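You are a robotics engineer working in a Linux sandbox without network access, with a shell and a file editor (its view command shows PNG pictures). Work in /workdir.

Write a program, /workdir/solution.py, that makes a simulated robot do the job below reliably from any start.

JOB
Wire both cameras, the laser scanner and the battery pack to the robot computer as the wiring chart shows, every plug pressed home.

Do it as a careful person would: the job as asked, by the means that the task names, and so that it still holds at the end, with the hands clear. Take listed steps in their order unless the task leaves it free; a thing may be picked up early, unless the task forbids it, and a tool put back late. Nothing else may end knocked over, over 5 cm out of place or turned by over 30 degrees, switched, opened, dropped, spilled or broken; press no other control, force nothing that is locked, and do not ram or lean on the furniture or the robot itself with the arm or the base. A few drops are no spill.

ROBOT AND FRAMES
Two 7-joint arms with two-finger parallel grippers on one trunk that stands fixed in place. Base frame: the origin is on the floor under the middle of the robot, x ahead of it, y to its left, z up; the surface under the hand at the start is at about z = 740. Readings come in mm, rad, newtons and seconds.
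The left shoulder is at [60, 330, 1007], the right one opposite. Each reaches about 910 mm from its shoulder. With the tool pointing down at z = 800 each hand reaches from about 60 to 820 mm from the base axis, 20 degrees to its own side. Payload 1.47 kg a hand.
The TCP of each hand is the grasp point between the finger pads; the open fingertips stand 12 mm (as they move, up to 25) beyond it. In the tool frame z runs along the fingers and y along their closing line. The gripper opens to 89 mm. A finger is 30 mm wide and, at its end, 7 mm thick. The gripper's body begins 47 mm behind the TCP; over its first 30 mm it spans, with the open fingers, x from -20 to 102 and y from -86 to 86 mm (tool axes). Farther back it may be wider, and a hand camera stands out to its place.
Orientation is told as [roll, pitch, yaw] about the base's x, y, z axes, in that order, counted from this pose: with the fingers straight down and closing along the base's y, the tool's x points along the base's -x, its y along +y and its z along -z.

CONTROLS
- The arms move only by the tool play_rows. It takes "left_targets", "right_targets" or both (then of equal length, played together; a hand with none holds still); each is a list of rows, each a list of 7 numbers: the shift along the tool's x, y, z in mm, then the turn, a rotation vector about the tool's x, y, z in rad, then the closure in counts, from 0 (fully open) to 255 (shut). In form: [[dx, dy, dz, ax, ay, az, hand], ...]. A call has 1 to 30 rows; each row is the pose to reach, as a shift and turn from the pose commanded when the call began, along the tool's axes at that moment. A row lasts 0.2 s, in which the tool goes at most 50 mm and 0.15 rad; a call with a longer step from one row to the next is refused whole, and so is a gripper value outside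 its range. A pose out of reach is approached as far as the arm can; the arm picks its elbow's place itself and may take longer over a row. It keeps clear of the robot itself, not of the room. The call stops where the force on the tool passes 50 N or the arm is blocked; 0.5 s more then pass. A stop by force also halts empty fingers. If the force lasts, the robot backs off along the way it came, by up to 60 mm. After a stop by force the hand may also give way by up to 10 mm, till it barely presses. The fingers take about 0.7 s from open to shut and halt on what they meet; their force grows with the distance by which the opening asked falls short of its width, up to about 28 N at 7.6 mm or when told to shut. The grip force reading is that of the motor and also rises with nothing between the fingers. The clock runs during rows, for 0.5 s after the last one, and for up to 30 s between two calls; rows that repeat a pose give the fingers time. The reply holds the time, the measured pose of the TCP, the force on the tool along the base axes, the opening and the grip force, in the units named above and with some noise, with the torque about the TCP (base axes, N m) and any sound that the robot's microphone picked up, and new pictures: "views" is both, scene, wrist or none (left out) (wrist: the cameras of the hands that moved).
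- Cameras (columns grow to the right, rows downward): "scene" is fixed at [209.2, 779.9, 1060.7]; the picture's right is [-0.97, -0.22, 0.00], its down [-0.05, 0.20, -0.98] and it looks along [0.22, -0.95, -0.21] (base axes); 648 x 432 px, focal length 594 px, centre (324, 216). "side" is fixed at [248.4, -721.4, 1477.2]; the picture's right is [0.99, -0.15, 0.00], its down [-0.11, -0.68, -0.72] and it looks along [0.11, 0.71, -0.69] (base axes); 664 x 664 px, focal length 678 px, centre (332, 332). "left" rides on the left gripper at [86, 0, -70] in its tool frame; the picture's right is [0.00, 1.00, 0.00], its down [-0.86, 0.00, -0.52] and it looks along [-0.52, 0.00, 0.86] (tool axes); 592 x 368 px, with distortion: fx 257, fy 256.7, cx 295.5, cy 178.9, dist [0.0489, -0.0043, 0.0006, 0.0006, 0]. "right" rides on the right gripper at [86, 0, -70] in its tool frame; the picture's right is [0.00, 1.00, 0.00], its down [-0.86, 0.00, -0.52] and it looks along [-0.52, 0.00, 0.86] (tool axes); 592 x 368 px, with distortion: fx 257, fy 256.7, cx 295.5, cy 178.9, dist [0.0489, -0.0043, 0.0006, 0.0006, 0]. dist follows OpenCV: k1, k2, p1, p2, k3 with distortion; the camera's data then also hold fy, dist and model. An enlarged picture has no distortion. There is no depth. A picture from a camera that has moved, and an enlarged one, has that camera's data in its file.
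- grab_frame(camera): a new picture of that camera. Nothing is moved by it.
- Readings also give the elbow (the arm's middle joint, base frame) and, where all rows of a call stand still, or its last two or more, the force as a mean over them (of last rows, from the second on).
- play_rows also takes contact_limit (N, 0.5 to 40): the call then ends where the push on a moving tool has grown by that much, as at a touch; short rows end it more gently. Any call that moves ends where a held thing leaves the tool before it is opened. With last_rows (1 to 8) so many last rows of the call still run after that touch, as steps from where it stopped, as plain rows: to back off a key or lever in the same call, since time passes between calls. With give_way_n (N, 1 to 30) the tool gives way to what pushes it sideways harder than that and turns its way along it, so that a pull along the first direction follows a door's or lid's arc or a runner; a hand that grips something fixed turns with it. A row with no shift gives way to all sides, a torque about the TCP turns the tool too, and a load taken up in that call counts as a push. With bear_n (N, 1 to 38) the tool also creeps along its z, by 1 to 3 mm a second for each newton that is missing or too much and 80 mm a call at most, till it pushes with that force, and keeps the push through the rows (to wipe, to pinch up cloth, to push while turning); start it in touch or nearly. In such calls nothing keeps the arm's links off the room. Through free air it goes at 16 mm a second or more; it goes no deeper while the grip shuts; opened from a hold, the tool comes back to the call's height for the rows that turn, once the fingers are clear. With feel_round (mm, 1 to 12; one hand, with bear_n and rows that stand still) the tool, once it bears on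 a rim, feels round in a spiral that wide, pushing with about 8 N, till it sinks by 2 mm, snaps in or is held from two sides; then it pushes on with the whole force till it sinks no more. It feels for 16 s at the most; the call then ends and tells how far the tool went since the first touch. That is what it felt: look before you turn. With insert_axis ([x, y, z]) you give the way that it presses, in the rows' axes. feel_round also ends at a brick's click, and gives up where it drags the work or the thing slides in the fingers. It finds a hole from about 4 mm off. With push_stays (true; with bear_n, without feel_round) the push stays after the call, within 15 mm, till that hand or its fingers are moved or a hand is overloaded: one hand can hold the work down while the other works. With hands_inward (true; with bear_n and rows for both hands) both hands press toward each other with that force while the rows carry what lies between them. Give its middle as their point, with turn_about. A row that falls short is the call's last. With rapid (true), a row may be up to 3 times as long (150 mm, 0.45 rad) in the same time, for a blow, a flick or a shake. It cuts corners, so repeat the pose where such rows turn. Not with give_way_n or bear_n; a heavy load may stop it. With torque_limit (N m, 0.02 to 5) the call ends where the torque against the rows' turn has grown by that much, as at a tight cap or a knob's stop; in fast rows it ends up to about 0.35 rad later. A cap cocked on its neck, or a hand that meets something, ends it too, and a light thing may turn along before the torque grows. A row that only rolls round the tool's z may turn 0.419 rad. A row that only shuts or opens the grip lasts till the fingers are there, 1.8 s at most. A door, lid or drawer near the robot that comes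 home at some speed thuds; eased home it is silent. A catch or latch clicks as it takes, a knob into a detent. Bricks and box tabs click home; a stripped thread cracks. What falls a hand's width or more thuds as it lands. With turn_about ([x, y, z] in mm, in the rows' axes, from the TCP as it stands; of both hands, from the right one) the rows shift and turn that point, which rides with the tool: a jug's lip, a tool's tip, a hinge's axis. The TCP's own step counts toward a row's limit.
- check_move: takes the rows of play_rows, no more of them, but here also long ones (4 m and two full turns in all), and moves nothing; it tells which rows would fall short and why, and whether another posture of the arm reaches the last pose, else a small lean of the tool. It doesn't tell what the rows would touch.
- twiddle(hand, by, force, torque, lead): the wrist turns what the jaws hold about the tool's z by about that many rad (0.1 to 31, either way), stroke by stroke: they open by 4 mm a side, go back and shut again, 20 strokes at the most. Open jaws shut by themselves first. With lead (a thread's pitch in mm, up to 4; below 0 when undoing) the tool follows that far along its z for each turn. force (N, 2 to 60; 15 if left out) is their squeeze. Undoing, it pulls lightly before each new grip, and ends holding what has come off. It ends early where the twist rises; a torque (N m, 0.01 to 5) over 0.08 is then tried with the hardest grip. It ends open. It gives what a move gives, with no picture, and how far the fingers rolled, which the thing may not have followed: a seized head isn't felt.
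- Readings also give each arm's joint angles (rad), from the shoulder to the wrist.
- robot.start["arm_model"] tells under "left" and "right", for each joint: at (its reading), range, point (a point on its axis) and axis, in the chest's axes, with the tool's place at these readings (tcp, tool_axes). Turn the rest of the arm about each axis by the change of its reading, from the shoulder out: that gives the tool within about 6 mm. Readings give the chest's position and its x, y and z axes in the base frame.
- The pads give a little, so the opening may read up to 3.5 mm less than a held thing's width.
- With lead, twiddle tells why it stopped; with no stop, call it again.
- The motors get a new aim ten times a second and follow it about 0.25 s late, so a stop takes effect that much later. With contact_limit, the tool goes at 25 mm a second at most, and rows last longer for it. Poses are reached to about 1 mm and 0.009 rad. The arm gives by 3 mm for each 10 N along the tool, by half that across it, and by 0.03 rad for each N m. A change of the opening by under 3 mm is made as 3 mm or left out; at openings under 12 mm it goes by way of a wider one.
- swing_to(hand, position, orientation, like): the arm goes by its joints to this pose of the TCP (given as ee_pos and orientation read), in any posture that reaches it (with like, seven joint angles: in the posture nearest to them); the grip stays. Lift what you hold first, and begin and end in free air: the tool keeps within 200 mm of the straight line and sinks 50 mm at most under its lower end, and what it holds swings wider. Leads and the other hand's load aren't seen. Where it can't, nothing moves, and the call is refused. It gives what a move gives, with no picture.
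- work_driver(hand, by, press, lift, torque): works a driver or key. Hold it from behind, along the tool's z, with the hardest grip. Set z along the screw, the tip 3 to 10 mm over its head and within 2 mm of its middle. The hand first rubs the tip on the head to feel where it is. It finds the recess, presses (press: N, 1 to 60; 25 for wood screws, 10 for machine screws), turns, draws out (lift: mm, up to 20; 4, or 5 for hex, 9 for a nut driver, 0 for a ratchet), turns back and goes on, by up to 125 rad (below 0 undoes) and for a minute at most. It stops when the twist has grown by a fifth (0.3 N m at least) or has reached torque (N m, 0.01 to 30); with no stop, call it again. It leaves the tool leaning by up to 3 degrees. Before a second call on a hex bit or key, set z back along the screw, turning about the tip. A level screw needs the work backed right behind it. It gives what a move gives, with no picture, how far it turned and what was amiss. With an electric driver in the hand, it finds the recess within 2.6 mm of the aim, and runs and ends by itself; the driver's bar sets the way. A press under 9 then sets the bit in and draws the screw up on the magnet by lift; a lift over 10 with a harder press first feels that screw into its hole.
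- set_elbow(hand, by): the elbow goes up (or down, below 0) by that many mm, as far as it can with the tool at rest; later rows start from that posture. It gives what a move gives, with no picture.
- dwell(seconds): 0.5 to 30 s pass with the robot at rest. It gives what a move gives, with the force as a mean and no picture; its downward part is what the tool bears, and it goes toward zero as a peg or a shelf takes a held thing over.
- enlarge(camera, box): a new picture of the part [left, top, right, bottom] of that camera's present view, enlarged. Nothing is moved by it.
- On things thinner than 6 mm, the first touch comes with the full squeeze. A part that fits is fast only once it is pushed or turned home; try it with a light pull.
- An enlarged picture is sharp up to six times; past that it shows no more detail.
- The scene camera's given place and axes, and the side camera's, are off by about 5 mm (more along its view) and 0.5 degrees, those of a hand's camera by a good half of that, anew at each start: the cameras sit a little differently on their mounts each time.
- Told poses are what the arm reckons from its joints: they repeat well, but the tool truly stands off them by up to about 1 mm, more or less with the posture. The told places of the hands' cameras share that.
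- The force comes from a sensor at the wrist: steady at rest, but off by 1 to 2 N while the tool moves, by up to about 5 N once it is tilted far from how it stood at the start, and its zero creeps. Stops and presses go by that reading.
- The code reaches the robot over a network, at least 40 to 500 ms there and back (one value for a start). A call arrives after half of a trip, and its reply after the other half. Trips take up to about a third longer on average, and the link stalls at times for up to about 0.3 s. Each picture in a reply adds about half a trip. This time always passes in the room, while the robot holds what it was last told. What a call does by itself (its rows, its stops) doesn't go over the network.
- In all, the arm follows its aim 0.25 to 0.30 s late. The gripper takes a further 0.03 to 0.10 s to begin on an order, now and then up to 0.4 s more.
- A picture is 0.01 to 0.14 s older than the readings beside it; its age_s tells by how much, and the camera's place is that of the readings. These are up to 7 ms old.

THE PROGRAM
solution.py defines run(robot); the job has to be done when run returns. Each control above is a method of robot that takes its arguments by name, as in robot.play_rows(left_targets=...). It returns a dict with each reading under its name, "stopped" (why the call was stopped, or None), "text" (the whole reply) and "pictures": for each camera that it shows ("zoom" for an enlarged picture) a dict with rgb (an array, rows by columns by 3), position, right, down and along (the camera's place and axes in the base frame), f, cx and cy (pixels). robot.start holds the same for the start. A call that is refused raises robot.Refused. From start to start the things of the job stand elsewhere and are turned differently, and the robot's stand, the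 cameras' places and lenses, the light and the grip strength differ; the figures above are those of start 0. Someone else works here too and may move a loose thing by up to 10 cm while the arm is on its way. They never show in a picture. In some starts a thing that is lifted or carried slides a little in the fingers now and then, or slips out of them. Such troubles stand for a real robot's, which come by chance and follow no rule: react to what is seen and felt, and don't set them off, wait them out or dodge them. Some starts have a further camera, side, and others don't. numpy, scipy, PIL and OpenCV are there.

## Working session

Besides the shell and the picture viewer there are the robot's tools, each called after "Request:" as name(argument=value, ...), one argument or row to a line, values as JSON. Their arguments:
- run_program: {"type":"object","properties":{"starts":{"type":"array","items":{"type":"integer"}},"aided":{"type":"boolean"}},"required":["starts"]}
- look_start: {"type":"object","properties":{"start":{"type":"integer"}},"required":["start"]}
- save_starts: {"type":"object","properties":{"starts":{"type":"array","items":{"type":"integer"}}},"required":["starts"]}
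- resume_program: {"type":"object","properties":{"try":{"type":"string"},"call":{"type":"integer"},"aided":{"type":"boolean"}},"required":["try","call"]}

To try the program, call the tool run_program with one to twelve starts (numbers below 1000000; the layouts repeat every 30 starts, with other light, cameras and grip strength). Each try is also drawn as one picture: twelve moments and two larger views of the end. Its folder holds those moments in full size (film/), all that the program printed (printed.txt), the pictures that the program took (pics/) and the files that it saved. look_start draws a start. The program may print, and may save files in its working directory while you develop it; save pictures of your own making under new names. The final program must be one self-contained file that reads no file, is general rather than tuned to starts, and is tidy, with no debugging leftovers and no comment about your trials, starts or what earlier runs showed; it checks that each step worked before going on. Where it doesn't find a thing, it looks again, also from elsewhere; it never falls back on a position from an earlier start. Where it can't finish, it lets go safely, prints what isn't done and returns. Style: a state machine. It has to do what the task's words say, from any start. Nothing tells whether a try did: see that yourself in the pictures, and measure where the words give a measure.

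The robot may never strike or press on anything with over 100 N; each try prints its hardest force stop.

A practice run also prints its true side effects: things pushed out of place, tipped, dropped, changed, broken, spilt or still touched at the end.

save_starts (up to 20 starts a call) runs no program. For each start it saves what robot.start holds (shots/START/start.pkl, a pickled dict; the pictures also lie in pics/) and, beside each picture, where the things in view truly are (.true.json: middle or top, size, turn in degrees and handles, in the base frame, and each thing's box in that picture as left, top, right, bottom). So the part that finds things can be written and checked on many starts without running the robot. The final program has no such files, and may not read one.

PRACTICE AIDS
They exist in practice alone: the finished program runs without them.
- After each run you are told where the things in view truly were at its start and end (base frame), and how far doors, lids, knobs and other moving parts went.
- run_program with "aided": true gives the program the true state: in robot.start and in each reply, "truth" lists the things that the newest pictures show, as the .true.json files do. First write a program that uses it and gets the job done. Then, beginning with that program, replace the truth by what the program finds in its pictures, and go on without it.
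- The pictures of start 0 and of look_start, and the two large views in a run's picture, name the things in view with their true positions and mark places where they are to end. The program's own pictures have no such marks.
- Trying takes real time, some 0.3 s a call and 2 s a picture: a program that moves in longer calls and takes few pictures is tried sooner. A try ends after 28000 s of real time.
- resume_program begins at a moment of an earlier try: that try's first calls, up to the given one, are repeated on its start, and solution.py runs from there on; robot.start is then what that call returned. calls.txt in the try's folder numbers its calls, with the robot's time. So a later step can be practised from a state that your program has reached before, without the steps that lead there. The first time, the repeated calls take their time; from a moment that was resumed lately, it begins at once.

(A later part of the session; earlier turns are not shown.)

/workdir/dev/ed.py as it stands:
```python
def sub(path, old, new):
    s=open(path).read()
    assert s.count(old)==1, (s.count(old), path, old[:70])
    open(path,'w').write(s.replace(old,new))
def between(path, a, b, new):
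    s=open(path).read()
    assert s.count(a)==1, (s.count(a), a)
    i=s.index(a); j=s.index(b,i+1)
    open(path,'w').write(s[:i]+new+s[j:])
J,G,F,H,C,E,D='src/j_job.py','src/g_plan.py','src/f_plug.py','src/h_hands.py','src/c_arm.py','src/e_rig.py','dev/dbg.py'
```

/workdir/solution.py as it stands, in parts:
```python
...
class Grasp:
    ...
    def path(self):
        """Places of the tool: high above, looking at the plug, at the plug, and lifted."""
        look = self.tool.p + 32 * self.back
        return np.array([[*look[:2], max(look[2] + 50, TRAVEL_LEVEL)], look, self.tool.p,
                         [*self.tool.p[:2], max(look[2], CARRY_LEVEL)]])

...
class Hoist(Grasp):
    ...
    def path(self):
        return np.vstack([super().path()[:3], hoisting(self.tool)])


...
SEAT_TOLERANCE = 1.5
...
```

```bash
cd /workdir && wc -l src/*.py && cat src/j_job.py
```

```text
    19 src/a_head.py
   114 src/b_geom.py
   132 src/c_arm.py
    49 src/d_hand.py
   162 src/e_rig.py
   378 src/f_plug.py
   425 src/g_plan.py
   124 src/h_hands.py
   683 src/j_job.py
  2086 total

# ---------------------------------------------------------------- the job

HITCHES_PER_LEAD = 14
PRESSES_PER_LEAD = 9
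HOISTS_PER_LEAD = 2
MOST_STATES = 2500
CORD_GAP = 8.8
PAST_RIM = 3.3  # a tip that has sunk this far has found the hole
AT_LATCH = 5.7  # a plug no higher than this above its seat is well in the hole
SEATING_PUSH = 16.5
SEAT_TOLERANCE = 1.5

# From where the plugs are checked, one place after the other.
CHECK_PLACES = ((-230, 190, 1040), (-160, 230, 1060), (-230, 290, 1110))

# Where the tip is set down to find the hole: toward the hand and across, from where the hole is seen.
PECKS = ((0, 0), (1.2, 0), (-1.2, 0), (0, 1.1), (0, -1.1),
         (0, 0), (2.4, 0), (-2.4, 0), (-1.2, -1.1), (1.2, 1.1),
         (-1.2, 1.1), (1.2, -1.1), (-3.6, 0), (3.6, 0), (0, -2.2), (0, 2.2))

# How a lead is laid out, time after time: how far round from straight ahead of its socket, and how much longer.
FETCH_WAYS = ((0, 1), (0.7, 1.12), (-0.7, 1.12))


@dataclass
class Task:
    """One plug on its way into one socket; without a socket, a lead on its way to a better place."""
    lead: Lead
    socket: str
    plug: Pose
    hand: str
    plans: list
    leash: tuple            # a place, and how far from it the tool may go
    standing: bool = False  # whether the plug's tip is in the socket already
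    outward: bool = False   # whether the lead is to be drawn out of the rig by it instead
    grasp: Grasp = None
    held: Pose = None       # the plug in the tool's frame
    entry: Entry = None
    hole: np.ndarray = None
    pecks: int = 0
    jams: int = 0

    def cost(self):
        """How awkward it is; the grasp itself counts twice."""
        return self.plans[0].cost + self.plans[0].option.cost


class Job:
    """The state machine: each state is a method that returns the next one, or None at the end."""

    def __init__(self, robot):
        self.hands = Hands(robot)
        self.rig = self.lead = self.task = None
        self.views, self.plugs = [], {}  # the latest look over the bench, and the leads' loose plugs in it
        self.home, self.unsure = set(), set()  # sockets whose plug is home, and those where that is still to be seen
        self.inspected, self.pinched = False, {lead: [] for lead in LEADS}
        self.hitches, self.tries, self.presses, self.hoists, self.doubted = (Counter() for _ in range(5))

    def run(self):
        state = self.locate
        for _ in range(MOST_STATES):
            try:
                state = state()
            except Hitch as hitch:
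                print(f"{state.__name__}: {hitch}")
                self.hitches[self.lead] += 1
                stuck = self.hitches[self.lead] > HITCHES_PER_LEAD + 3
                state = None if stuck or not self.rig else self.recover
            if state is None:
                break
        if self.task:
            self.let_go()
        missing = [name for name in SOCKETS if name not in self.home]
        print("Not done: no plug is home in " + ", ".join(missing) if missing else "All eight plugs are home.")

    # ---- looking

    def view(self, hand, points, margin):
        view = View(self.hands.enlarge(hand, points, margin), self.rig.mount_error(hand))
        tool = self.hands.pose(hand)
        view.covers = [hull(view, tool.apply(box))[1] for box in finger_boxes(self.hands.gap(hand))]
        return view

    def both_views(self, points, margin):
        return [self.view(hand, points, margin) for hand in HANDS]

    def bench_views(self):
        return self.both_views(self.rig.origin + [[x, y, BENCH] for x in (-300, 60) for y in (-300, 290)], 0)

    def sight_sockets(self, hand, names, margin, reach):
        """Look at sockets, to know better where they are; returns the places of those seen."""
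        picture = self.hands.enlarge(hand, [self.rig.socket(name) for name in names], margin)
        return self.rig.learn_sockets(picture, hand, [name for name in names if name not in self.home], reach)

    def standing_plug(self, lead, name, views):
        """The pose of the lead's plug if it stands in the named socket, else None."""
        socket = self.rig.socket(name)
        if not fills(views, lead, socket):
            return None
        return find_standing(self.both_views(socket + 20 * EZ, 36), lead, socket)

    def seen_empty(self, name):
        socket = self.rig.socket(name)
        return any(spot_socket(view, name, socket, 5) is not None for view in self.both_views(socket, 20))

    def seat_misses(self, names):
        """How far from their seats the plugs in the named sockets are seen to stand; infinitely far if one is empty.

        An offset that all the plugs share is put down to the cameras.  Plugs that cannot be made out are left out.
        """
        views, offsets, misses = self.both_views([self.rig.socket(name) for name in SOCKETS], 40), {}, {}
        for lead in LEADS:
            for name in names.intersection(lead.sockets):
                plug = self.standing_plug(lead, name, views)
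                if plug:
                    offsets[name] = plug.p - seated(lead, self.rig.socket(name)).p
                elif self.seen_empty(name):
                    misses[name] = np.inf
        shared = np.median([np.zeros(3), np.zeros(3), *offsets.values()], 0)
        for name, offset in offsets.items():
            x, y, z = offset - shared
            misses[name] = np.hypot(max(z, 0), 0.35 * np.hypot(x, y))
        return misses

    def loose_plugs(self, lead, views):
        """The poses of the lead's plugs that are not home, each with the socket that it stands in, if any."""
        found = [(self.standing_plug(lead, name, views), name) for name in self.free_sockets(lead)]
        found = [(plug, name) for plug, name in found if plug]
        known = [seated(lead, socket).p for socket in self.anchors(lead)] + [plug.p for plug, _ in found]
        for spot in thick_spots(views, lead, self.rig.origin, known):
            if len(known) < 2 and all(np.linalg.norm(spot - place) > 20 for place in known):
                plug = find_plug(self.both_views(spot, 45), lead, spot)
                if plug and all(np.linalg.norm(plug.p - place) > 9 for place in known):
                    found.append((plug, None))
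                    known.append(plug.p)
        return found

    def underpasses(self, leads):
        """For each pair of the leads: the places where close looks show the first to pass under the second."""
        under = {pair: [] for pair in itertools.permutations(leads, 2)}
        for patch in meetings(self.views, leads, self.rig.origin):
            for view in self.both_views(patch, 14):
                for pair in under:
                    under[pair] += underpass(view, *pair, patch[0])
        return {(lead, other): places for (lead, other), places in under.items()
                if 3 * len(places) > len(under[other, lead])}

    def measure_hold(self):
        """See how the plug sits in the fingers."""
        task, hands = self.task, self.hands
        self.check_grip()
        view = self.view(task.hand, (hands.pose(task.hand) * task.held).apply([[-24, 0, 0], task.lead.nose]), 8)
        tool = hands.pose(task.hand)
        pose, shares = fit_held(view, task.lead, tool * task.held, tool, hands.gap(task.hand))
        if shares[0] < 0.3:
            raise Hitch(f"the {task.lead.name} plug is not seen in the hand")
        task.held = tool.inverse() * pose

    def check_grip(self):
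        if self.hands.gap(self.task.hand) < 8:
            raise Hitch(f"the {self.lead.name} plug is not in the hand")

    def check_hold(self):
        self.measure_hold()
        if pad_touch(self.lead, self.task.held)[0] < 14:
            raise Hitch(f"the fingers have too little of the {self.lead.name} plug")

    # ---- planning

    def free_sockets(self, lead):
        return [name for name in lead.sockets if name not in self.home]

    def anchors(self, lead):
        return [self.rig.socket(name) for name in lead.sockets if name in self.home]

    def anchor(self):
        """The place in front of which this lead's loose plug lies best."""
        return (self.anchors(self.lead) or [self.rig.socket(self.lead.port)])[0]

    def leash(self, cord=np.inf):
        """A place, and how far from it the tool may go with this lead's plug or with so much of its cord."""
        for anchor in self.anchors(self.lead):
            return anchor + 38 * EZ, min(cord, 0.8 * self.lead.length) + 30
        return self.rig.origin, np.inf

    def ground(self, views=(), apart_from=None):
        """The height map, with the plugs that are home, and the other loose leads as the views show them."""
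        ground = Ground(self.rig.origin if self.rig else WORK_MIDDLE, self.home - {apart_from})
        for view in views:
            ground.add_cords(view, [lead for lead in LEADS if lead is not self.lead and self.free_sockets(lead)])
        return ground

    def plan_task(self):
        """The next of this lead's loose plugs and how to take it; None if there is no way."""
        lead, plugs, ground = self.lead, self.plugs[self.lead], self.ground(self.views)
        pairs = [(0, plug, name, True) for plug, name in plugs if name]
        if not pairs:
            pairs = [(trailing_cost(lead, plug, [other for other, _ in plugs if other is not plug], name, self.rig),
                      plug, name, False) for plug, _ in plugs for name in self.free_sockets(lead)]
        best, task = np.inf, None
        for cost, plug, name, standing in sorted(pairs, key=lambda pair: pair[0]):
            likely = laid_flat(lead, plug) or plug
            options = grasps(lead, likely, ground) if cost + 4 < best else []
            options = fit_for(lead, likely, options, self.rig.socket(name), ground)
            for hand in HANDS:
                planner = Planner(self.hands, hand, ground)
                varied = [replace(g, cost=g.cost + 3 * self.tries[name, hand, g.style[0]]) for g in options]
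                plans = planner.plans(varied) if standing else planner.grasp_plans(varied, self.leash())
                if plans and cost + plans[0].cost < best:
                    best, task = cost + plans[0].cost, Task(lead, name, plug, hand, plans, self.leash(), standing)
        return task

    def fetches(self, spot, radius, anchor, reach, heading, leash):
        """For each hand that can: the task of laying a spot of this lead so far from an anchor and that way."""
        ground = self.ground(self.views)
        options = pinches(self.lead, spot, radius, anchor, reach, heading, ground)
        found = {hand: Planner(self.hands, hand, ground).grasp_plans(options, leash) for hand in HANDS}
        return [Task(self.lead, None, spot, hand, plans, leash) for hand, plans in found.items() if plans]

    def plan_fetch(self, views):
        """How to take this lead to a better place, by a new spot and each time another way; None if it cannot be."""
        lead, anchor = self.lead, self.anchor()
        if any(name for _, name in self.plugs[lead]):
            return None
        plugs = [unrolled(lead, laid_flat(lead, plug) or plug) for plug, _ in self.plugs[lead]]
        spots = [(plug.shifted(-back * plug.R[:, 0]), radius, natural_reach(lead) - back)
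                 for plug in plugs for back, radius in ((0, lead.half[2]), (18, THICK))]
        spots += [(spot, CORD_RADIUS, np.clip(np.linalg.norm(spot.p - anchor), 110, natural_reach(lead)))
                  for spot in cord_spots(views, lead, self.rig.origin, anchor)
                  if np.linalg.norm(spot.p - anchor) > 70 and all(np.linalg.norm(spot.p - p.p) > 30 for p in plugs)]
        tasks, (aside, stretch) = [], FETCH_WAYS[len(self.pinched[lead]) % len(FETCH_WAYS)]
        for spot, radius, reach in spots:
            fresh = all(np.linalg.norm(spot.p - tried) > 9 for tried in self.pinched[lead])
            if fresh and all(task.cost() > 24 for task in tasks):
                leash = self.leash(max(np.linalg.norm(spot.p - anchor), reach) + 20 if radius < THICK else np.inf)
                tasks += self.fetches(spot, radius, anchor, stretch * reach, np.pi + aside, leash)
        return min(tasks, key=Task.cost, default=None)

    def plan_untwist(self, under):
        """How to part two leads that are wound round each other; None if there are none or there is no way.

        One of them has an end that lies on top and has crossed toward the rig.  It is laid back toward the robot.
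        """
        tasks = []
        for self.lead, other in under:
            grid, (trace,) = bench_traces(self.views, [other], self.rig.origin)
            if (other, self.lead) in under and trace.any():
                pivot, crossing = np.median(under[self.lead, other], 0), np.median(under[other, self.lead], 0)
                for plug, _ in self.loose_plugs(self.lead, self.views):
                    end, beside = plug.p - pivot, min(grid[trace], key=lambda place: np.linalg.norm(place - plug.p))
                    if (plug.p - crossing) @ (crossing - pivot) > 0 and np.cross(end, beside - pivot)[2] * end[1] > 0:
                        heading = np.arctan2(end[1], end[0]) + np.copysign(0.7, end[1])
                        tasks += self.fetches(unrolled(self.lead, plug), self.lead.half[2], pivot,
                                              np.linalg.norm(end), heading, self.leash())
        return min(tasks, key=Task.cost, default=None)

    def plan_hoist(self):
        """How to take a plug of this lead, home or not, to draw the whole lead out by it; None if there is no way."""
        lead, tasks = self.lead, []
        ends = [(self.standing_plug(lead, name, self.views) or seated(lead, self.rig.socket(name)), name)
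                for name in self.home.intersection(lead.sockets)]
        for plug, name in ends or self.plugs[lead]:
            ground = self.ground(self.views, apart_from=name)
            options = [Hoist(**vars(grasp)) for grasp in grasps(lead, laid_flat(lead, plug) or plug, ground)[:12]]
            found = {hand: Planner(self.hands, hand, ground).plans(options) for hand in HANDS}
            tasks += [Task(lead, name or lead.port, plug, hand, plans, (plug.p, np.inf), outward=True)
                      for hand, plans in found.items() if plans]
        return min(tasks, key=Task.cost, default=None)

    def astray(self):
        """Whether a loose plug of this lead is not seen in front of the rig, so that its cord may be caught there."""
        in_front = [plug for plug, name in self.plugs[self.lead] if name or plug.p[0] < self.rig.origin[0] - 20]
        return len(in_front) < len(self.free_sockets(self.lead))

    def burden(self):
        """How awkward the planned task is, the more so the more often it has been tried."""
        return self.task.cost() + 12 * sum(self.tries.values()) if self.task else np.inf
< truncated lines 290-397 >
...0, 70)])
            for _ in range(4):
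                picture = hands.enlarge(hand, hands.pose(hand).apply(SHOWN_CORNERS), 12)
                if rig.learn_fingers(picture, hand, hands.pose(hand), SHOWN_CORNERS):
                    break
                hands.move(hand, hands.pose(hand).shifted([-12, 9 * SIDE[hand], 0]))
            self.sight_sockets(hand, [lead.port for lead in LEADS], 20, 9)
            self.watch(hand)
        return self.choose

    def choose(self):
        """Look over the bench and settle on the next plug: a lead begun comes first, then one on top."""
        self.lead = self.task = None
        loose = [lead for lead in LEADS if self.free_sockets(lead)
                 and self.hitches[lead] < HITCHES_PER_LEAD and self.presses[lead] < PRESSES_PER_LEAD]
        if "pop" in self.hands.sounds or self.unsure or not (loose or self.inspected):
            return self.inspect
        if not loose:
            return None
        self.views, self.inspected = self.bench_views(), False
        ranks = {lead: (2 * self.hitches[lead] // HITCHES_PER_LEAD, not self.presses[lead]) for lead in loose}
        leads = [lead for lead in loose if ranks[lead] == min(ranks.values())]
        under = self.underpasses(leads)
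        covers = {lead: sum(lower is lead for lower, _ in under) for lead in leads}
        self.task = self.plan_untwist(under) if min(covers.values()) else None
        if self.task:
            self.lead = self.task.lead
            self.hitches[self.lead] += 1
            return self.fetch
        tasks, leads = [], [lead for lead in leads if covers[lead] == min(covers.values())]
        for self.lead in leads:
            if all(task.cost() > 14 for task in tasks):
                self.plugs[self.lead] = self.loose_plugs(self.lead, self.views)
                tasks += filter(None, [self.plan_task()])
        self.task = min(tasks, key=Task.cost, default=None)
        self.lead = self.task.lead if self.task else leads[0]
        return self.search if self.too_awkward() or self.hitches[self.lead] and self.astray() else self.approach

    def inspect(self):
        """See that the plugs which were pressed are home; where in doubt, also from elsewhere.

        After a pop, one of them is not.  One that has been pressed anew is judged less strictly.
        """
        doubts = dict.fromkeys(self.home, 0.9 * SEAT_TOLERANCE) | dict.fromkeys(self.unsure, np.inf)
        misses, self.unsure = {name: [] for name in doubts}, set()
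        for place in CHECK_PLACES:
            if max(doubts.values(), default=0) > 0.7 * SEAT_TOLERANCE:
                for hand in HANDS:
                    self.go(hand, check_stands(self.rig.origin, hand, place))
                for name, miss in self.seat_misses(set(doubts)).items():
                    misses[name].append(miss)
                    doubts[name] = np.median(misses[name]) - 0.5 * self.doubted[name]
        limit = min(max(doubts.values(), default=0), SEAT_TOLERANCE) if "pop" in self.hands.sounds else SEAT_TOLERANCE
        self.doubted.update(name for name, doubt in doubts.items() if limit <= doubt < 1.5 * SEAT_TOLERANCE)
        self.home = {name for name, doubt in doubts.items() if doubt < limit}
        for name in doubts.keys() - self.home:
            print(f"inspect: the plug in {name} is not home")
        self.hands.sounds.discard("pop")
        self.inspected = True
        self.watch(*HANDS)
        return self.choose

    def search(self):
        """Look at a lead from other places; if it has gone astray or is hard to take, plan to lay it out better."""
        lead = self.lead
        for hand in HANDS:
            self.go(hand, search_stands(self.rig.origin, hand))
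            self.hands.open_to(hand, WIDE_GAP)
        views = self.bench_views()
        self.plugs[lead] = max(self.loose_plugs(lead, views), self.plugs[lead], key=len)
        for hand in HANDS:
            self.hands.open_to(hand, PINCH_GAP)
            self.watch(hand)
        may_hoist = self.hoists[lead] < HOISTS_PER_LEAD
        self.task = self.plan_hoist() if may_hoist and (self.astray() or self.hitches[lead] > 4) else None
        if not self.task:
            self.task = self.plan_task()
            fetch = self.too_awkward() and self.plan_fetch(views + self.views)
            self.task = fetch if fetch and fetch.cost() < self.burden() else self.task
        self.hitches[lead] += 1
        if not self.task:
            raise Hitch(f"the {lead.name} lead cannot be taken anywhere")
        return self.approach if self.task.socket else self.fetch

    def fetch(self):
        """Pinch a lead that lies badly and lift it."""
        task, hands = self.task, self.hands
        self.pinched[task.lead].append(task.plug.p)
        task.grasp = grasp = self.follow(task.hand, task.plans)
        hands.open_to(task.hand, grasp.gap)
        hands.move(task.hand, grasp.tool.shifted(32 * grasp.back), grasp.tool.shifted(12 * grasp.back))
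        hands.slide(task.hand, grasp.tool, stride=3, contact_limit=5)
        hands.shut(task.hand)
        if hands.gap(task.hand) < 1.5:
            raise Hitch(f"the fingers did not shut on the {task.lead.name} lead")
        hands.slide(task.hand, Pose(grasp.path()[3], grasp.tool.R), stride=12, contact_limit=7)
        return self.lay_down

    def approach(self):
        """Bring the hand close over the plug and look at it once more."""
        task, hands = self.task, self.hands
        lead, hand = task.lead, task.hand
        hands.open_to(hand, task.plans[0].option.gap)
        planned = self.follow(hand, task.plans)
        self.tries[task.socket, hand, planned.style[0]] += 1
        hands.move(hand, Pose(planned.path()[1], planned.tool.R))
        close = self.view(hand, task.plug.p, 36)
        plug, shares = fit_near(close, lead, task.plug)
        if shares[0] < 0.6:
            raise Hitch(f"the {lead.name} plug is no longer where it was")

        def change(grasp):
            return angle_between(grasp.tool.R, planned.tool.R)

        ground = self.ground([close], apart_from=task.socket)
        options = [g for g in grasps(lead, plug, ground) if change(g) < 0.5 and g.cost < planned.cost + 7]
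        if not options:
            raise Hitch(f"there is no room to take the {lead.name} plug from here")
        task.plug, task.grasp = plug, min(options, key=lambda grasp: grasp.cost + (change(grasp) / 0.1) ** 2)
        return self.take

    def take(self):
        """Lower the fingers round the plug, shut them and lift it, unless it stands in its socket."""
        task, hands = self.task, self.hands
        lead, hand, grasp = task.lead, task.hand, task.grasp
        hands.sounds.discard("snap")
        hands.move(hand, grasp.tool.shifted(28 * grasp.back), grasp.tool.shifted(14 * grasp.back))
        if hands.slide(hand, grasp.tool, stride=3, contact_limit=6) > 3.5:
            raise Hitch(f"the fingers met something over the {lead.name} plug")
        task.held, task.hole = squared(lead, hands.pose(hand).inverse() * task.plug), self.rig.socket(task.socket)
        hands.shut(hand)
        self.check_grip()
        if task.outward:
            return self.hoist
        if task.standing:
            task.entry = Entry(np.arctan2(task.plug.R[0, 1], -task.plug.R[1, 1]), hands.pose(hand), 0)
            return self.press if task.plug.R[2, 0] < -0.99 else self.back_out
        hands.move(hand, grasp.tool.shifted(10 * EZ), Pose(grasp.path()[3], grasp.tool.R), stride=16)
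        self.check_hold()
        return self.carry

    def carry(self):
        """Turn the plug nose down, bring it over its socket and look at that, if need be from higher up."""
        task = self.task
        self.lift_from_socket()
        task.entry = self.go(task.hand, entries(task.lead, task.held, task.hole, self.ground()), task.leash)
        for height in (45, 68):
            self.hands.move(task.hand, self.aim(height))
            seen = self.sight_sockets(task.hand, [task.socket], 20, 9)
            if seen:
                break
        task.hole = np.array([*seen.get(task.socket, task.hole)[:2], self.rig.socket(task.socket)[2]])
        return self.align

    def align(self):
        """Bring the plug near its socket and see how it sits in the hand now."""
        task, hands = self.task, self.hands
        hands.move(task.hand, self.aim(task.lead.depth + 16))
        self.check_hold()
        if angle_between(self.aim(0).R, hands.pose(task.hand).R) > 0.45:
            self.next_peck()
            return self.carry
        hands.move(task.hand, self.aim(task.lead.depth + 10), stride=5)
        return self.probe

    def probe(self):
        """Set the plug's tip just over the next place where the hole may be."""
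        task = self.task
        self.hands.move(task.hand, self.aim(task.lead.depth + 2.5).shifted(self.next_peck()), stride=4)
        return self.press

    def press(self):
        """Push the plug down till it snaps home, stands on the rim, jams or slips in the fingers.

        A jammed plug is eased and pressed again while the fingers have room to follow it.
        """
        task, hands = self.task, self.hands
        heights, on_rim = [], task.lead.depth - PAST_RIM
        for force in self.pushes():
            self.check_grip()
            heights.append(self.height())
            stalled = heights[-1] > AT_LATCH and force > 10 + 2 * (heights[0] - heights[-1])
            if stalled and heights[-1] > on_rim:
                return self.back_out
            if stalled or force > 22 + 2 * min(task.jams, 2) or heights[-1] < 2:
                break
        if "snap" in hands.sounds:
            return self.release
        hands.slide(task.hand, hands.pose(task.hand))
        self.measure_hold()
        task.jams += 1
        room = lowest_corner(hands.pose(task.hand))[2] - task.hole[2]
        if "snap" in hands.sounds or task.jams % 3 and 2 < self.height() < min(on_rim, room):
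            return self.press
        return self.push_home if self.in_hole() else self.back_out

    def push_home(self):
        """Push a stiff plug home with the fingertips on the back of its body, either side of the cord."""
        task, hands = self.task, self.hands
        tool = hands.pose(task.hand)
        plug = tool * task.held
        hands.open_to(task.hand, hands.gap(task.hand) + 5)
        hands.move(task.hand, tool.shifted(plug.p + (task.lead.half[0] + 3) * EZ - lowest_corner(tool)), stride=7)
        hands.open_to(task.hand, CORD_GAP)
        task.held = hands.pose(task.hand).inverse() * plug.shifted(3 * EZ)
        for force in self.pushes():
            if force > 34 or self.height() < -3:
                break
        return self.release

    def back_out(self):
        """Lift a plug that stands on the rim or askew; now and then it is lined up anew."""
        task, hands = self.task, self.hands
        rise = max(task.lead.depth + 2.5 - self.height(), 2.5)
        heard_before = set(hands.sounds)
        hands.move(task.hand, hands.pose(task.hand).shifted(rise * EZ), stride=5)
        hands.sounds = heard_before
        return self.align if task.pecks % 5 == 0 or rise > 5.5 else self.probe

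    def release(self):
        """Let go of the plug in its socket and draw the hand away; without a snap, it is to be looked at."""
        task, hands = self.task, self.hands
        (self.home if "snap" in hands.sounds else self.unsure).add(task.socket)
        gap = span(task.lead, task.held.R, EY) + 5
        task.held, task.entry.tool = None, hands.pose(task.hand)
        self.presses[task.lead] += 1
        self.tries.clear()
        hands.slide(task.hand, task.entry.tool)
        hands.open_to(task.hand, gap)
        aside, above = (Pose(place, task.entry.tool.R) for place in task.entry.path()[3:])
        hands.move(task.hand, aside, above, stride=14)
        self.watch(task.hand)
        return self.choose

    def hoist(self):
        """Lift a plug, out of its socket if need be, till the whole lead hangs free; at a snag, try to one side.

        A lead that stays caught is laid down near its sockets, so that nothing tugs at it.
        """
        task, hands = self.task, self.hands
        lead, tool = task.lead, hands.pose(task.hand)
        out, away, *_, top = (Pose(place, tool.R) for place in hoisting(tool))
        self.home.discard(task.socket)
        self.hoists[lead] += 1
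        self.hitches[lead], self.pinched[lead] = 0, []
        hands.slide(task.hand, out, stride=3)
        hands.sounds.discard("pop")
        hands.slide(task.hand, away, stride=12, contact_limit=12)
        for aside in (0, 90, -90):
            free = hands.slide(task.hand, top.shifted(aside * EY), contact_limit=10) < 40
            if free:
                break
            hands.slide(task.hand, hands.pose(task.hand).shifted(-30 * EZ))
        self.measure_hold()
        task.socket, ground = None, self.ground(self.views)
        if free:
            task.grasp.onward = spreads(lead, task.held, ground)
        else:
            middle = np.mean([self.rig.socket(name) for name in lead.sockets], 0)
            task.grasp.onward = rests(lead, task.held, middle, lead.length / 2, ground)
            task.leash = middle, np.linalg.norm(hands.pose(task.hand).p - middle) + 10
        return self.lay_down

    def lay_down(self):
        """Put what is in the hand on the bench where it is easy to take; failing that, back where it was."""
        task, hands = self.task, self.hands
        held, options, task.held = task.held, task.grasp.onward, None
        self.tries.clear()
        self.lift_from_socket()
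        if task.socket:
            options = rests(task.lead, held, self.anchor(), natural_reach(task.lead), self.ground(self.views))
        rest = self.go(task.hand, [*options, Rest(task.grasp.tool.shifted(2 * EZ), 60)], task.leash)
        hands.move(task.hand, rest.tool.shifted(25 * EZ))
        hands.slide(task.hand, rest.tool, stride=5, contact_limit=5)
        return self.withdraw

    def recover(self):
        """After a hitch: leave a plug that is in its socket there, and lay down one that is not."""
        task = self.task
        if not (task and task.held and self.hands.gap(task.hand) > 8):
            return self.withdraw
        return self.release if task.entry and self.in_hole() else self.lay_down

    def withdraw(self):
        """Let go, lift the hands clear and go back to look over the bench."""
        if self.task:
            self.let_go()
        for hand in HANDS:
            pose = self.hands.pose(hand)
            if pose.p[2] < TRAVEL_LEVEL + 60:
                back = pose.shifted(10 * EZ - (110 if pose.R[0, 2] > 0.6 else 30) * pose.R[:, 2])
                self.hands.slide(hand, back, back.shifted(max(TRAVEL_LEVEL + 30 - back.p[2], 20) * EZ))
            self.watch(hand)
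        return self.choose


def run(robot):
    Job(robot).run()
```

```bash
cd /workdir && sed -n 286,402p src/j_job.py; cat dev/x9.py; cat dev/mk.sh dev/build.sh
```

```text
    def follow(self, hand, plans):
        """Swing the arm by the first of the plans that the robot accepts; returns that plan's option."""
        if not plans:
            raise Hitch(f"the {hand} arm finds no way")
        plan = next((plan for plan in plans[:4] if self.hands.swing(hand, plan.postures[0])), None)
        for joints in plan.postures[1:] if plan else plans[0].postures:
            if not self.hands.swing(hand, joints):
                self.hands.trace(hand, joints)
        return (plan or plans[0]).option

    def go(self, hand, options, leash=None):
        """Swing the arm to the first place of the option that it reaches best."""
        return self.follow(hand, Planner(self.hands, hand, self.ground()).plans(options, leash, 2 * WORST_TOLL))

    def watch(self, *hands):
        for hand in hands:
            stand = watch_stand(self.rig.origin, hand)
            if np.linalg.norm(self.hands.pose(hand).p - stand.tool.p) > 25:
                self.go(hand, [stand])

    def aim(self, height):
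        """The tool's pose that holds the plug so far above its seat."""
        task = self.task
        return seated(task.lead, task.hole + height * EZ, task.entry.heading) * task.held.inverse()

    def next_peck(self):
        """The offset from the hole at which to try next."""
        task, away = self.task, self.task.entry.away()
        task.pecks += 1
        if task.pecks > len(PECKS):
            raise Hitch(f"the {task.lead.name} plug does not go into {task.socket}")
        return np.array(PECKS[task.pecks - 1]) @ [away, np.cross(EZ, away)]

    def height(self):
        """How far the plug in the hand stands above its seat."""
        task = self.task
        return (self.hands.pose(task.hand) * task.held).p[2] - seated(task.lead, task.hole).p[2]

    def in_hole(self):
        task = self.task
        off = (self.hands.pose(task.hand) * task.held).apply(task.lead.nose) - task.hole
        return np.hypot(*off[:2]) < 6 and self.height() < AT_LATCH

    def pushes(self):
        """Push down step by step; yields the force against the push till there is a snap, then seats the plug firmly.

        The hand gives way to the side and to a twist, either of which would jam the plug.
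        It aims a little toward its shoulder, away from which the arm yields.
        """
        hands, hand, held = self.hands, self.task.hand, self.task.held
        at_rest, start = hands.load(hand), hands.aims[hand]
        inward = 0.75 * unit((hands.arms[hand].points[0] - start.p) * [1, 1, 0])
        hands.slide(hand, start.shifted(-2.5 * EZ), start.shifted(inward - 6 * EZ), stride=2)
        for _ in range(24):
            push, torque = hands.load(hand) - at_rest
            if hands.readings["stopped"] or "snap" in hands.sounds and push[2] > SEATING_PUSH:
                return
            if "snap" not in hands.sounds:
                yield push[2]
            plug = hands.aims[hand] * held
            twist = torque[2] - np.cross(plug.p - hands.aims[hand].p, push)[2] / 1000
            step = np.clip(inward + 0.4 * push * [1, 1, 0], -2, 2) - 2.5 * EZ
            plug = Pose(plug.p + step, turn(np.clip(0.2 * twist, -0.03, 0.03) * EZ) @ plug.R)
            hands.slide(hand, plug * held.inverse(), stride=2)

    def lift_from_socket(self):
        task, hands = self.task, self.hands
        pose = hands.pose(task.hand)
        if task.entry and np.linalg.norm(pose.p - task.entry.tool.p) < 40:
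            hands.move(task.hand, *(Pose(place, pose.R) for place in task.entry.path()[1::-1]), stride=10)

    def let_go(self):
        self.hands.open_to(self.task.hand, max(self.hands.gap(self.task.hand) + 4, PINCH_GAP))

    # ---- states

    def locate(self):
        """Find the rig; if the first pictures do not show it, look from other places."""
        origin = find_rig(self.hands.lenses.values())
        for shift in ([0, 0, 0], [-60, 70, 0], [60, -70, 0]):
            if origin is None:
                for hand in HANDS:
                    self.go(hand, [watch_stand(WORK_MIDDLE + shift, hand, 100)])
                pictures = [self.hands.enlarge(hand, WORK_MIDDLE + BENCH * EZ, 220) for hand in HANDS]
                origin = find_rig([View(picture) for picture in pictures])
        if origin is None:
            raise Hitch("the rig is not in sight")
        self.rig = Rig(origin)
        return self.calibrate

    def calibrate(self):
        """Look at the sockets and at the fingertips, which tells how the cameras really sit."""
        hands, rig = self.hands, self.rig
        for hand in HANDS:
            hands.open_to(hand, SHOW_GAP)
            self.watch(hand)
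        for hand in HANDS:
            self.sight_sockets(hand, SOCKETS, 30, 15)
        for hand in HANDS:
            self.go(hand, [Stand(looking(rig.origin + [x, SIDE[hand] * y, 960], rig.origin + [-70, 0, BENCH], -EX))
                           for x in (-110, -70) for y in (-30, 20, 70)])
            for _ in range(4):
                picture = hands.enlarge(hand, hands.pose(hand).apply(SHOWN_CORNERS), 12)
                if rig.learn_fingers(picture, hand, hands.pose(hand), SHOWN_CORNERS):
                    break
                hands.move(hand, hands.pose(hand).shifted([-12, 9 * SIDE[hand], 0]))
            self.sight_sockets(hand, [lead.port for lead in LEADS], 20, 9)
            self.watch(hand)
        return self.choose

    def choose(self):
        """Look over the bench and settle on the next plug: a lead begun comes first, then one on top."""
        self.lead = self.task = None
        loose = [lead for lead in LEADS if self.free_sockets(lead)
                 and self.hitches[lead] < HITCHES_PER_LEAD and self.presses[lead] < PRESSES_PER_LEAD]
        if "pop" in self.hands.sounds or self.unsure or not (loose or self.inspected):
            return self.inspect

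def main(robot):
    J=Job(robot); _J.append(J)
    try:
        J.run(); note('==== EXPERIMENTS')
        for place in CHECK_PLACES:
            for h in HANDS: J.go(h,check_stands(J.rig.origin,h,place))
            J.seat_misses(set(J.home))
        J.watch(*HANDS); J.locate=J.choose
        rng=np.random.default_rng(int(robot.start['left_ee_pos'][0]*10))
        names=['12 V','BATT',rng.choice(['NET','LASER']),rng.choice(['CAM A','CAM B','LEFT','RIGHT'])]
        for name in names[int(rng.integers(2))::2]:
            note('==== REPRESS',name); J.home.discard(name); J.run()
        if rng.random()<0.4:
            L=LEADS[int(rng.integers(4))]; name=L.sockets[int(rng.integers(2))]
            note('==== SNAG',name); J.home.discard(name); lp=J.loose_plugs
            J.loose_plugs=lambda lead,views: lp(lead,views) if J.hoists[L] else []
            J.run()
    except Exception:
        import traceback; note(traceback.format_exc()); _b.print(traceback.format_exc()[-300:])
#!/bin/bash
cd /workdir; ./dev/build.sh dev/lib.py; ./dev/build.sh solution.py dev/dbg.py "$@" dev/guard.py; python dev/undef.py dev/lib.py; python dev/undef.py solution.py
#!/bin/bash
# usage: build.sh out extra...
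cd /workdir; out=$1; shift; cat src/[a-y]_*.py "$@" > $out
```

```bash
cd /workdir && cat src/h_hands.py; cat src/a_head.py
```

```text
# ---------------------------------------------------------------- driving the robot

# Postures with the hand high and in the clear, by way of which an arm can go round.
HUBS = np.array([[1.1, 0, 0, 1.9, 0, 0.8, 0], [1.1, 0, 0, 1.9, 1.6, 0.3, -1.6], [1.1, 0, 0, 1.9, -1.6, 0.3, 1.6]])


class Hitch(Exception):
    """A step did not work out; the message says how."""


class Hands:
    """The robot's two hands and their cameras."""

    def __init__(self, robot):
        self.robot, self.readings, self.poses = robot, {}, {}
        self.read(robot.start)
        self.aims = dict(self.poses)  # the commanded poses, from which rows count
        self.arms = {hand: Arm(robot.start, hand) for hand in HANDS}
        self.counts = dict.fromkeys(HANDS, 0)
        self.hubs = {hand: [self.joints(hand), *HUBS] for hand in HANDS}
        self.lenses = {hand: View(robot.start["pictures"][hand]) for hand in HANDS}
        self.mounts = {hand: self.pose(hand).inverse() * self.lenses[hand].camera for hand in HANDS}
        self.unsettled, self.sounds = set(), set()

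    def read(self, reply):
        self.readings.update(reply)
        for hand in HANDS:
            if hand + "_ee_pos" in reply:
                orientation = Rotation.from_euler("xyz", reply[hand + "_orientation"]).as_matrix()
                self.poses[hand] = Pose(reply[hand + "_ee_pos"], orientation @ TOOL_DOWN)

    def call(self, control, **arguments):
        try:
            reply = getattr(self.robot, control)(**arguments)
        except self.robot.Refused as refusal:
            raise Hitch(f"{control} was refused: {refusal}") from None
        self.read(reply)
        self.sounds.update(re.findall(r"\w+", " ".join(re.findall(r"heard:(.*)", reply["text"]))))
        return reply

    def pose(self, hand):
        return self.poses[hand]

    def joints(self, hand):
        return np.array(self.readings[hand + "_joint angles"])

    def gap(self, hand):
        return self.readings[hand + "_finger_gap"]

    def load(self, hand):
        """The force on the tool, and the torque about it in N m."""
        return np.array([self.readings[hand + "_contact_force"], self.readings[hand + "_moment"]])

    def rows(self, hand, steps, **options):
        targets = [[*map(float, step), self.counts[hand]] for step in steps]
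        reply = self.call("play_rows", **{hand + "_targets": targets}, **options)
        self.aims[hand] = self.pose(hand) if reply["stopped"] else self.aims[hand].nudged(np.array(steps[-1]))
        self.unsettled.clear()
        return reply

    def open_to(self, hand, gap):
        self.counts[hand] = int(np.clip(round((88.8 - gap) / 0.349), 0, 255))
        self.rows(hand, np.zeros((1, 6)))

    def shut(self, hand):
        self.counts[hand] = 255
        self.rows(hand, np.zeros((3, 6)))

    def slide(self, hand, *poses, stride=22.0, **options):
        """Go in straight lines through the poses; returns how far from the last the tool ends."""
        start, before, steps = self.aims[hand].inverse(), self.aims[hand], []
        for pose in poses:
            count = int(max(np.linalg.norm(pose.p - before.p) / stride, angle_between(pose.R, before.R) / 0.09)) + 1
            for k in range(1, count + 1):
                step = start * before.toward(pose, k / count)
                steps.append([*step.p, *turn_vector(step.R)])
            before = pose
        self.rows(hand, steps[:29] + steps[:29][-1:], **options)
        return np.linalg.norm(self.pose(hand).p - before.p)

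    def move(self, hand, *poses, **options):
        """Like slide, through what is to be free air."""
        miss = self.slide(hand, *poses, **options)
        if miss > 2.5 and not self.readings["stopped"]:
            self.aims[hand] = self.pose(hand)
            miss = self.slide(hand, poses[-1], **options)
        if miss > 6:
            raise Hitch(f"the {hand} hand ended {miss:.0f} mm short ({self.readings['stopped']})")

    def swing(self, hand, joints):
        """Swing the arm to a posture; returns whether the robot found a way there."""
        (p,), (R,), _, _ = self.arms[hand].forward(joints[None])
        orientation = Rotation.from_matrix(R @ TOOL_DOWN).as_euler("xyz")
        try:
            reply = self.call("swing_to", hand=hand, position=p.tolist(), orientation=orientation.tolist(),
                              like=joints.tolist())
        except Hitch:
            return False
        self.aims[hand] = self.pose(hand) if reply["stopped"] else Pose(p, R)
        self.unsettled.add(hand)
        if reply["stopped"] or np.linalg.norm(self.pose(hand).p - p) > 15:
            raise Hitch(f"the {hand} arm's swing was cut short ({reply['stopped']})")
        return True

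    def trace(self, hand, joints):
        """Lead the tool by rows along the way that a swing to a posture would take it."""
        places, orientations, _, _ = self.arms[hand].forward(np.linspace(self.joints(hand), joints, 4)[1:])
        self.move(hand, *map(Pose, places, orientations))

    def enlarge(self, hand, points, margin):
        """A picture from the hand's camera, at rest, of the points and a margin in mm round them."""
        if hand in self.unsettled:
            self.call("dwell", seconds=0.5)
            self.unsettled.clear()
        lens, points = self.lenses[hand], np.atleast_2d(points)
        lens.camera = self.pose(hand) * self.mounts[hand]
        pixels = np.clip(lens.project(points), 0, lens.size)
        half = np.ptp(pixels, axis=0) / 2 + margin * abs(lens.scale(points.mean(0)))
        half = lens.size * np.clip((half / lens.size).max(), 1 / 12, 1 / 2)
        middle = np.clip((pixels.max(0) + pixels.min(0)) / 2, half, lens.size - half)
        box = [int(round(v)) for v in (*(middle - half), *(middle + half))]
        picture = self.call("enlarge", camera=hand, box=box)["pictures"]["zoom"]
        return dict(picture, position=lens.camera.p, **dict(zip(("right", "down", "along"), lens.camera.R.T)))
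"""Wire the sensor rig: two cameras, the laser scanner and the battery pack to the computer.

The plugs lie on the bench and the sockets face up.  Each plug is therefore taken
with a leaning hand, turned nose down, lined up with its socket in the hand
camera's picture and pressed home.  Lengths are in mm, angles in rad.
"""
import functools
import itertools
import re
from collections import Counter
from dataclasses import dataclass, replace

import cv2
import numpy as np
from scipy.optimize import least_squares
from scipy.spatial.transform import Rotation

cv2.setNumThreads(1)
```

```bash
cd /workdir && python - <<'E'
import sys; sys.path.insert(0,'dev')
from ed import *
sub(J,"SEAT_TOLERANCE = 1.5","SEAT_TOLERANCE = 1.25")
sub(J,"> 0.7 * SEAT_TOLERANCE","> 0.75 * SEAT_TOLERANCE")
E
sed -i 's/if rng.random()<0.4:/if rng.random()<0.0:/' dev/x9.py
./dev/mk.sh dev/x9.py; grep -n SEAT_TOL solution.py
```

```text
unused []
unused methods []
long []
1415:SEAT_TOLERANCE = 1.25
1832:        doubts = dict.fromkeys(self.home, 0.9 * SEAT_TOLERANCE) | dict.fromkeys(self.unsure, np.inf)
1835:            if max(doubts.values(), default=0) > 0.75 * SEAT_TOLERANCE:
1841:        limit = min(max(doubts.values(), default=0), SEAT_TOLERANCE) if "pop" in self.hands.sounds else SEAT_TOLERANCE
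1842:        self.doubted.update(name for name, doubt in doubts.items() if limit <= doubt < 1.5 * SEAT_TOLERANCE)
```

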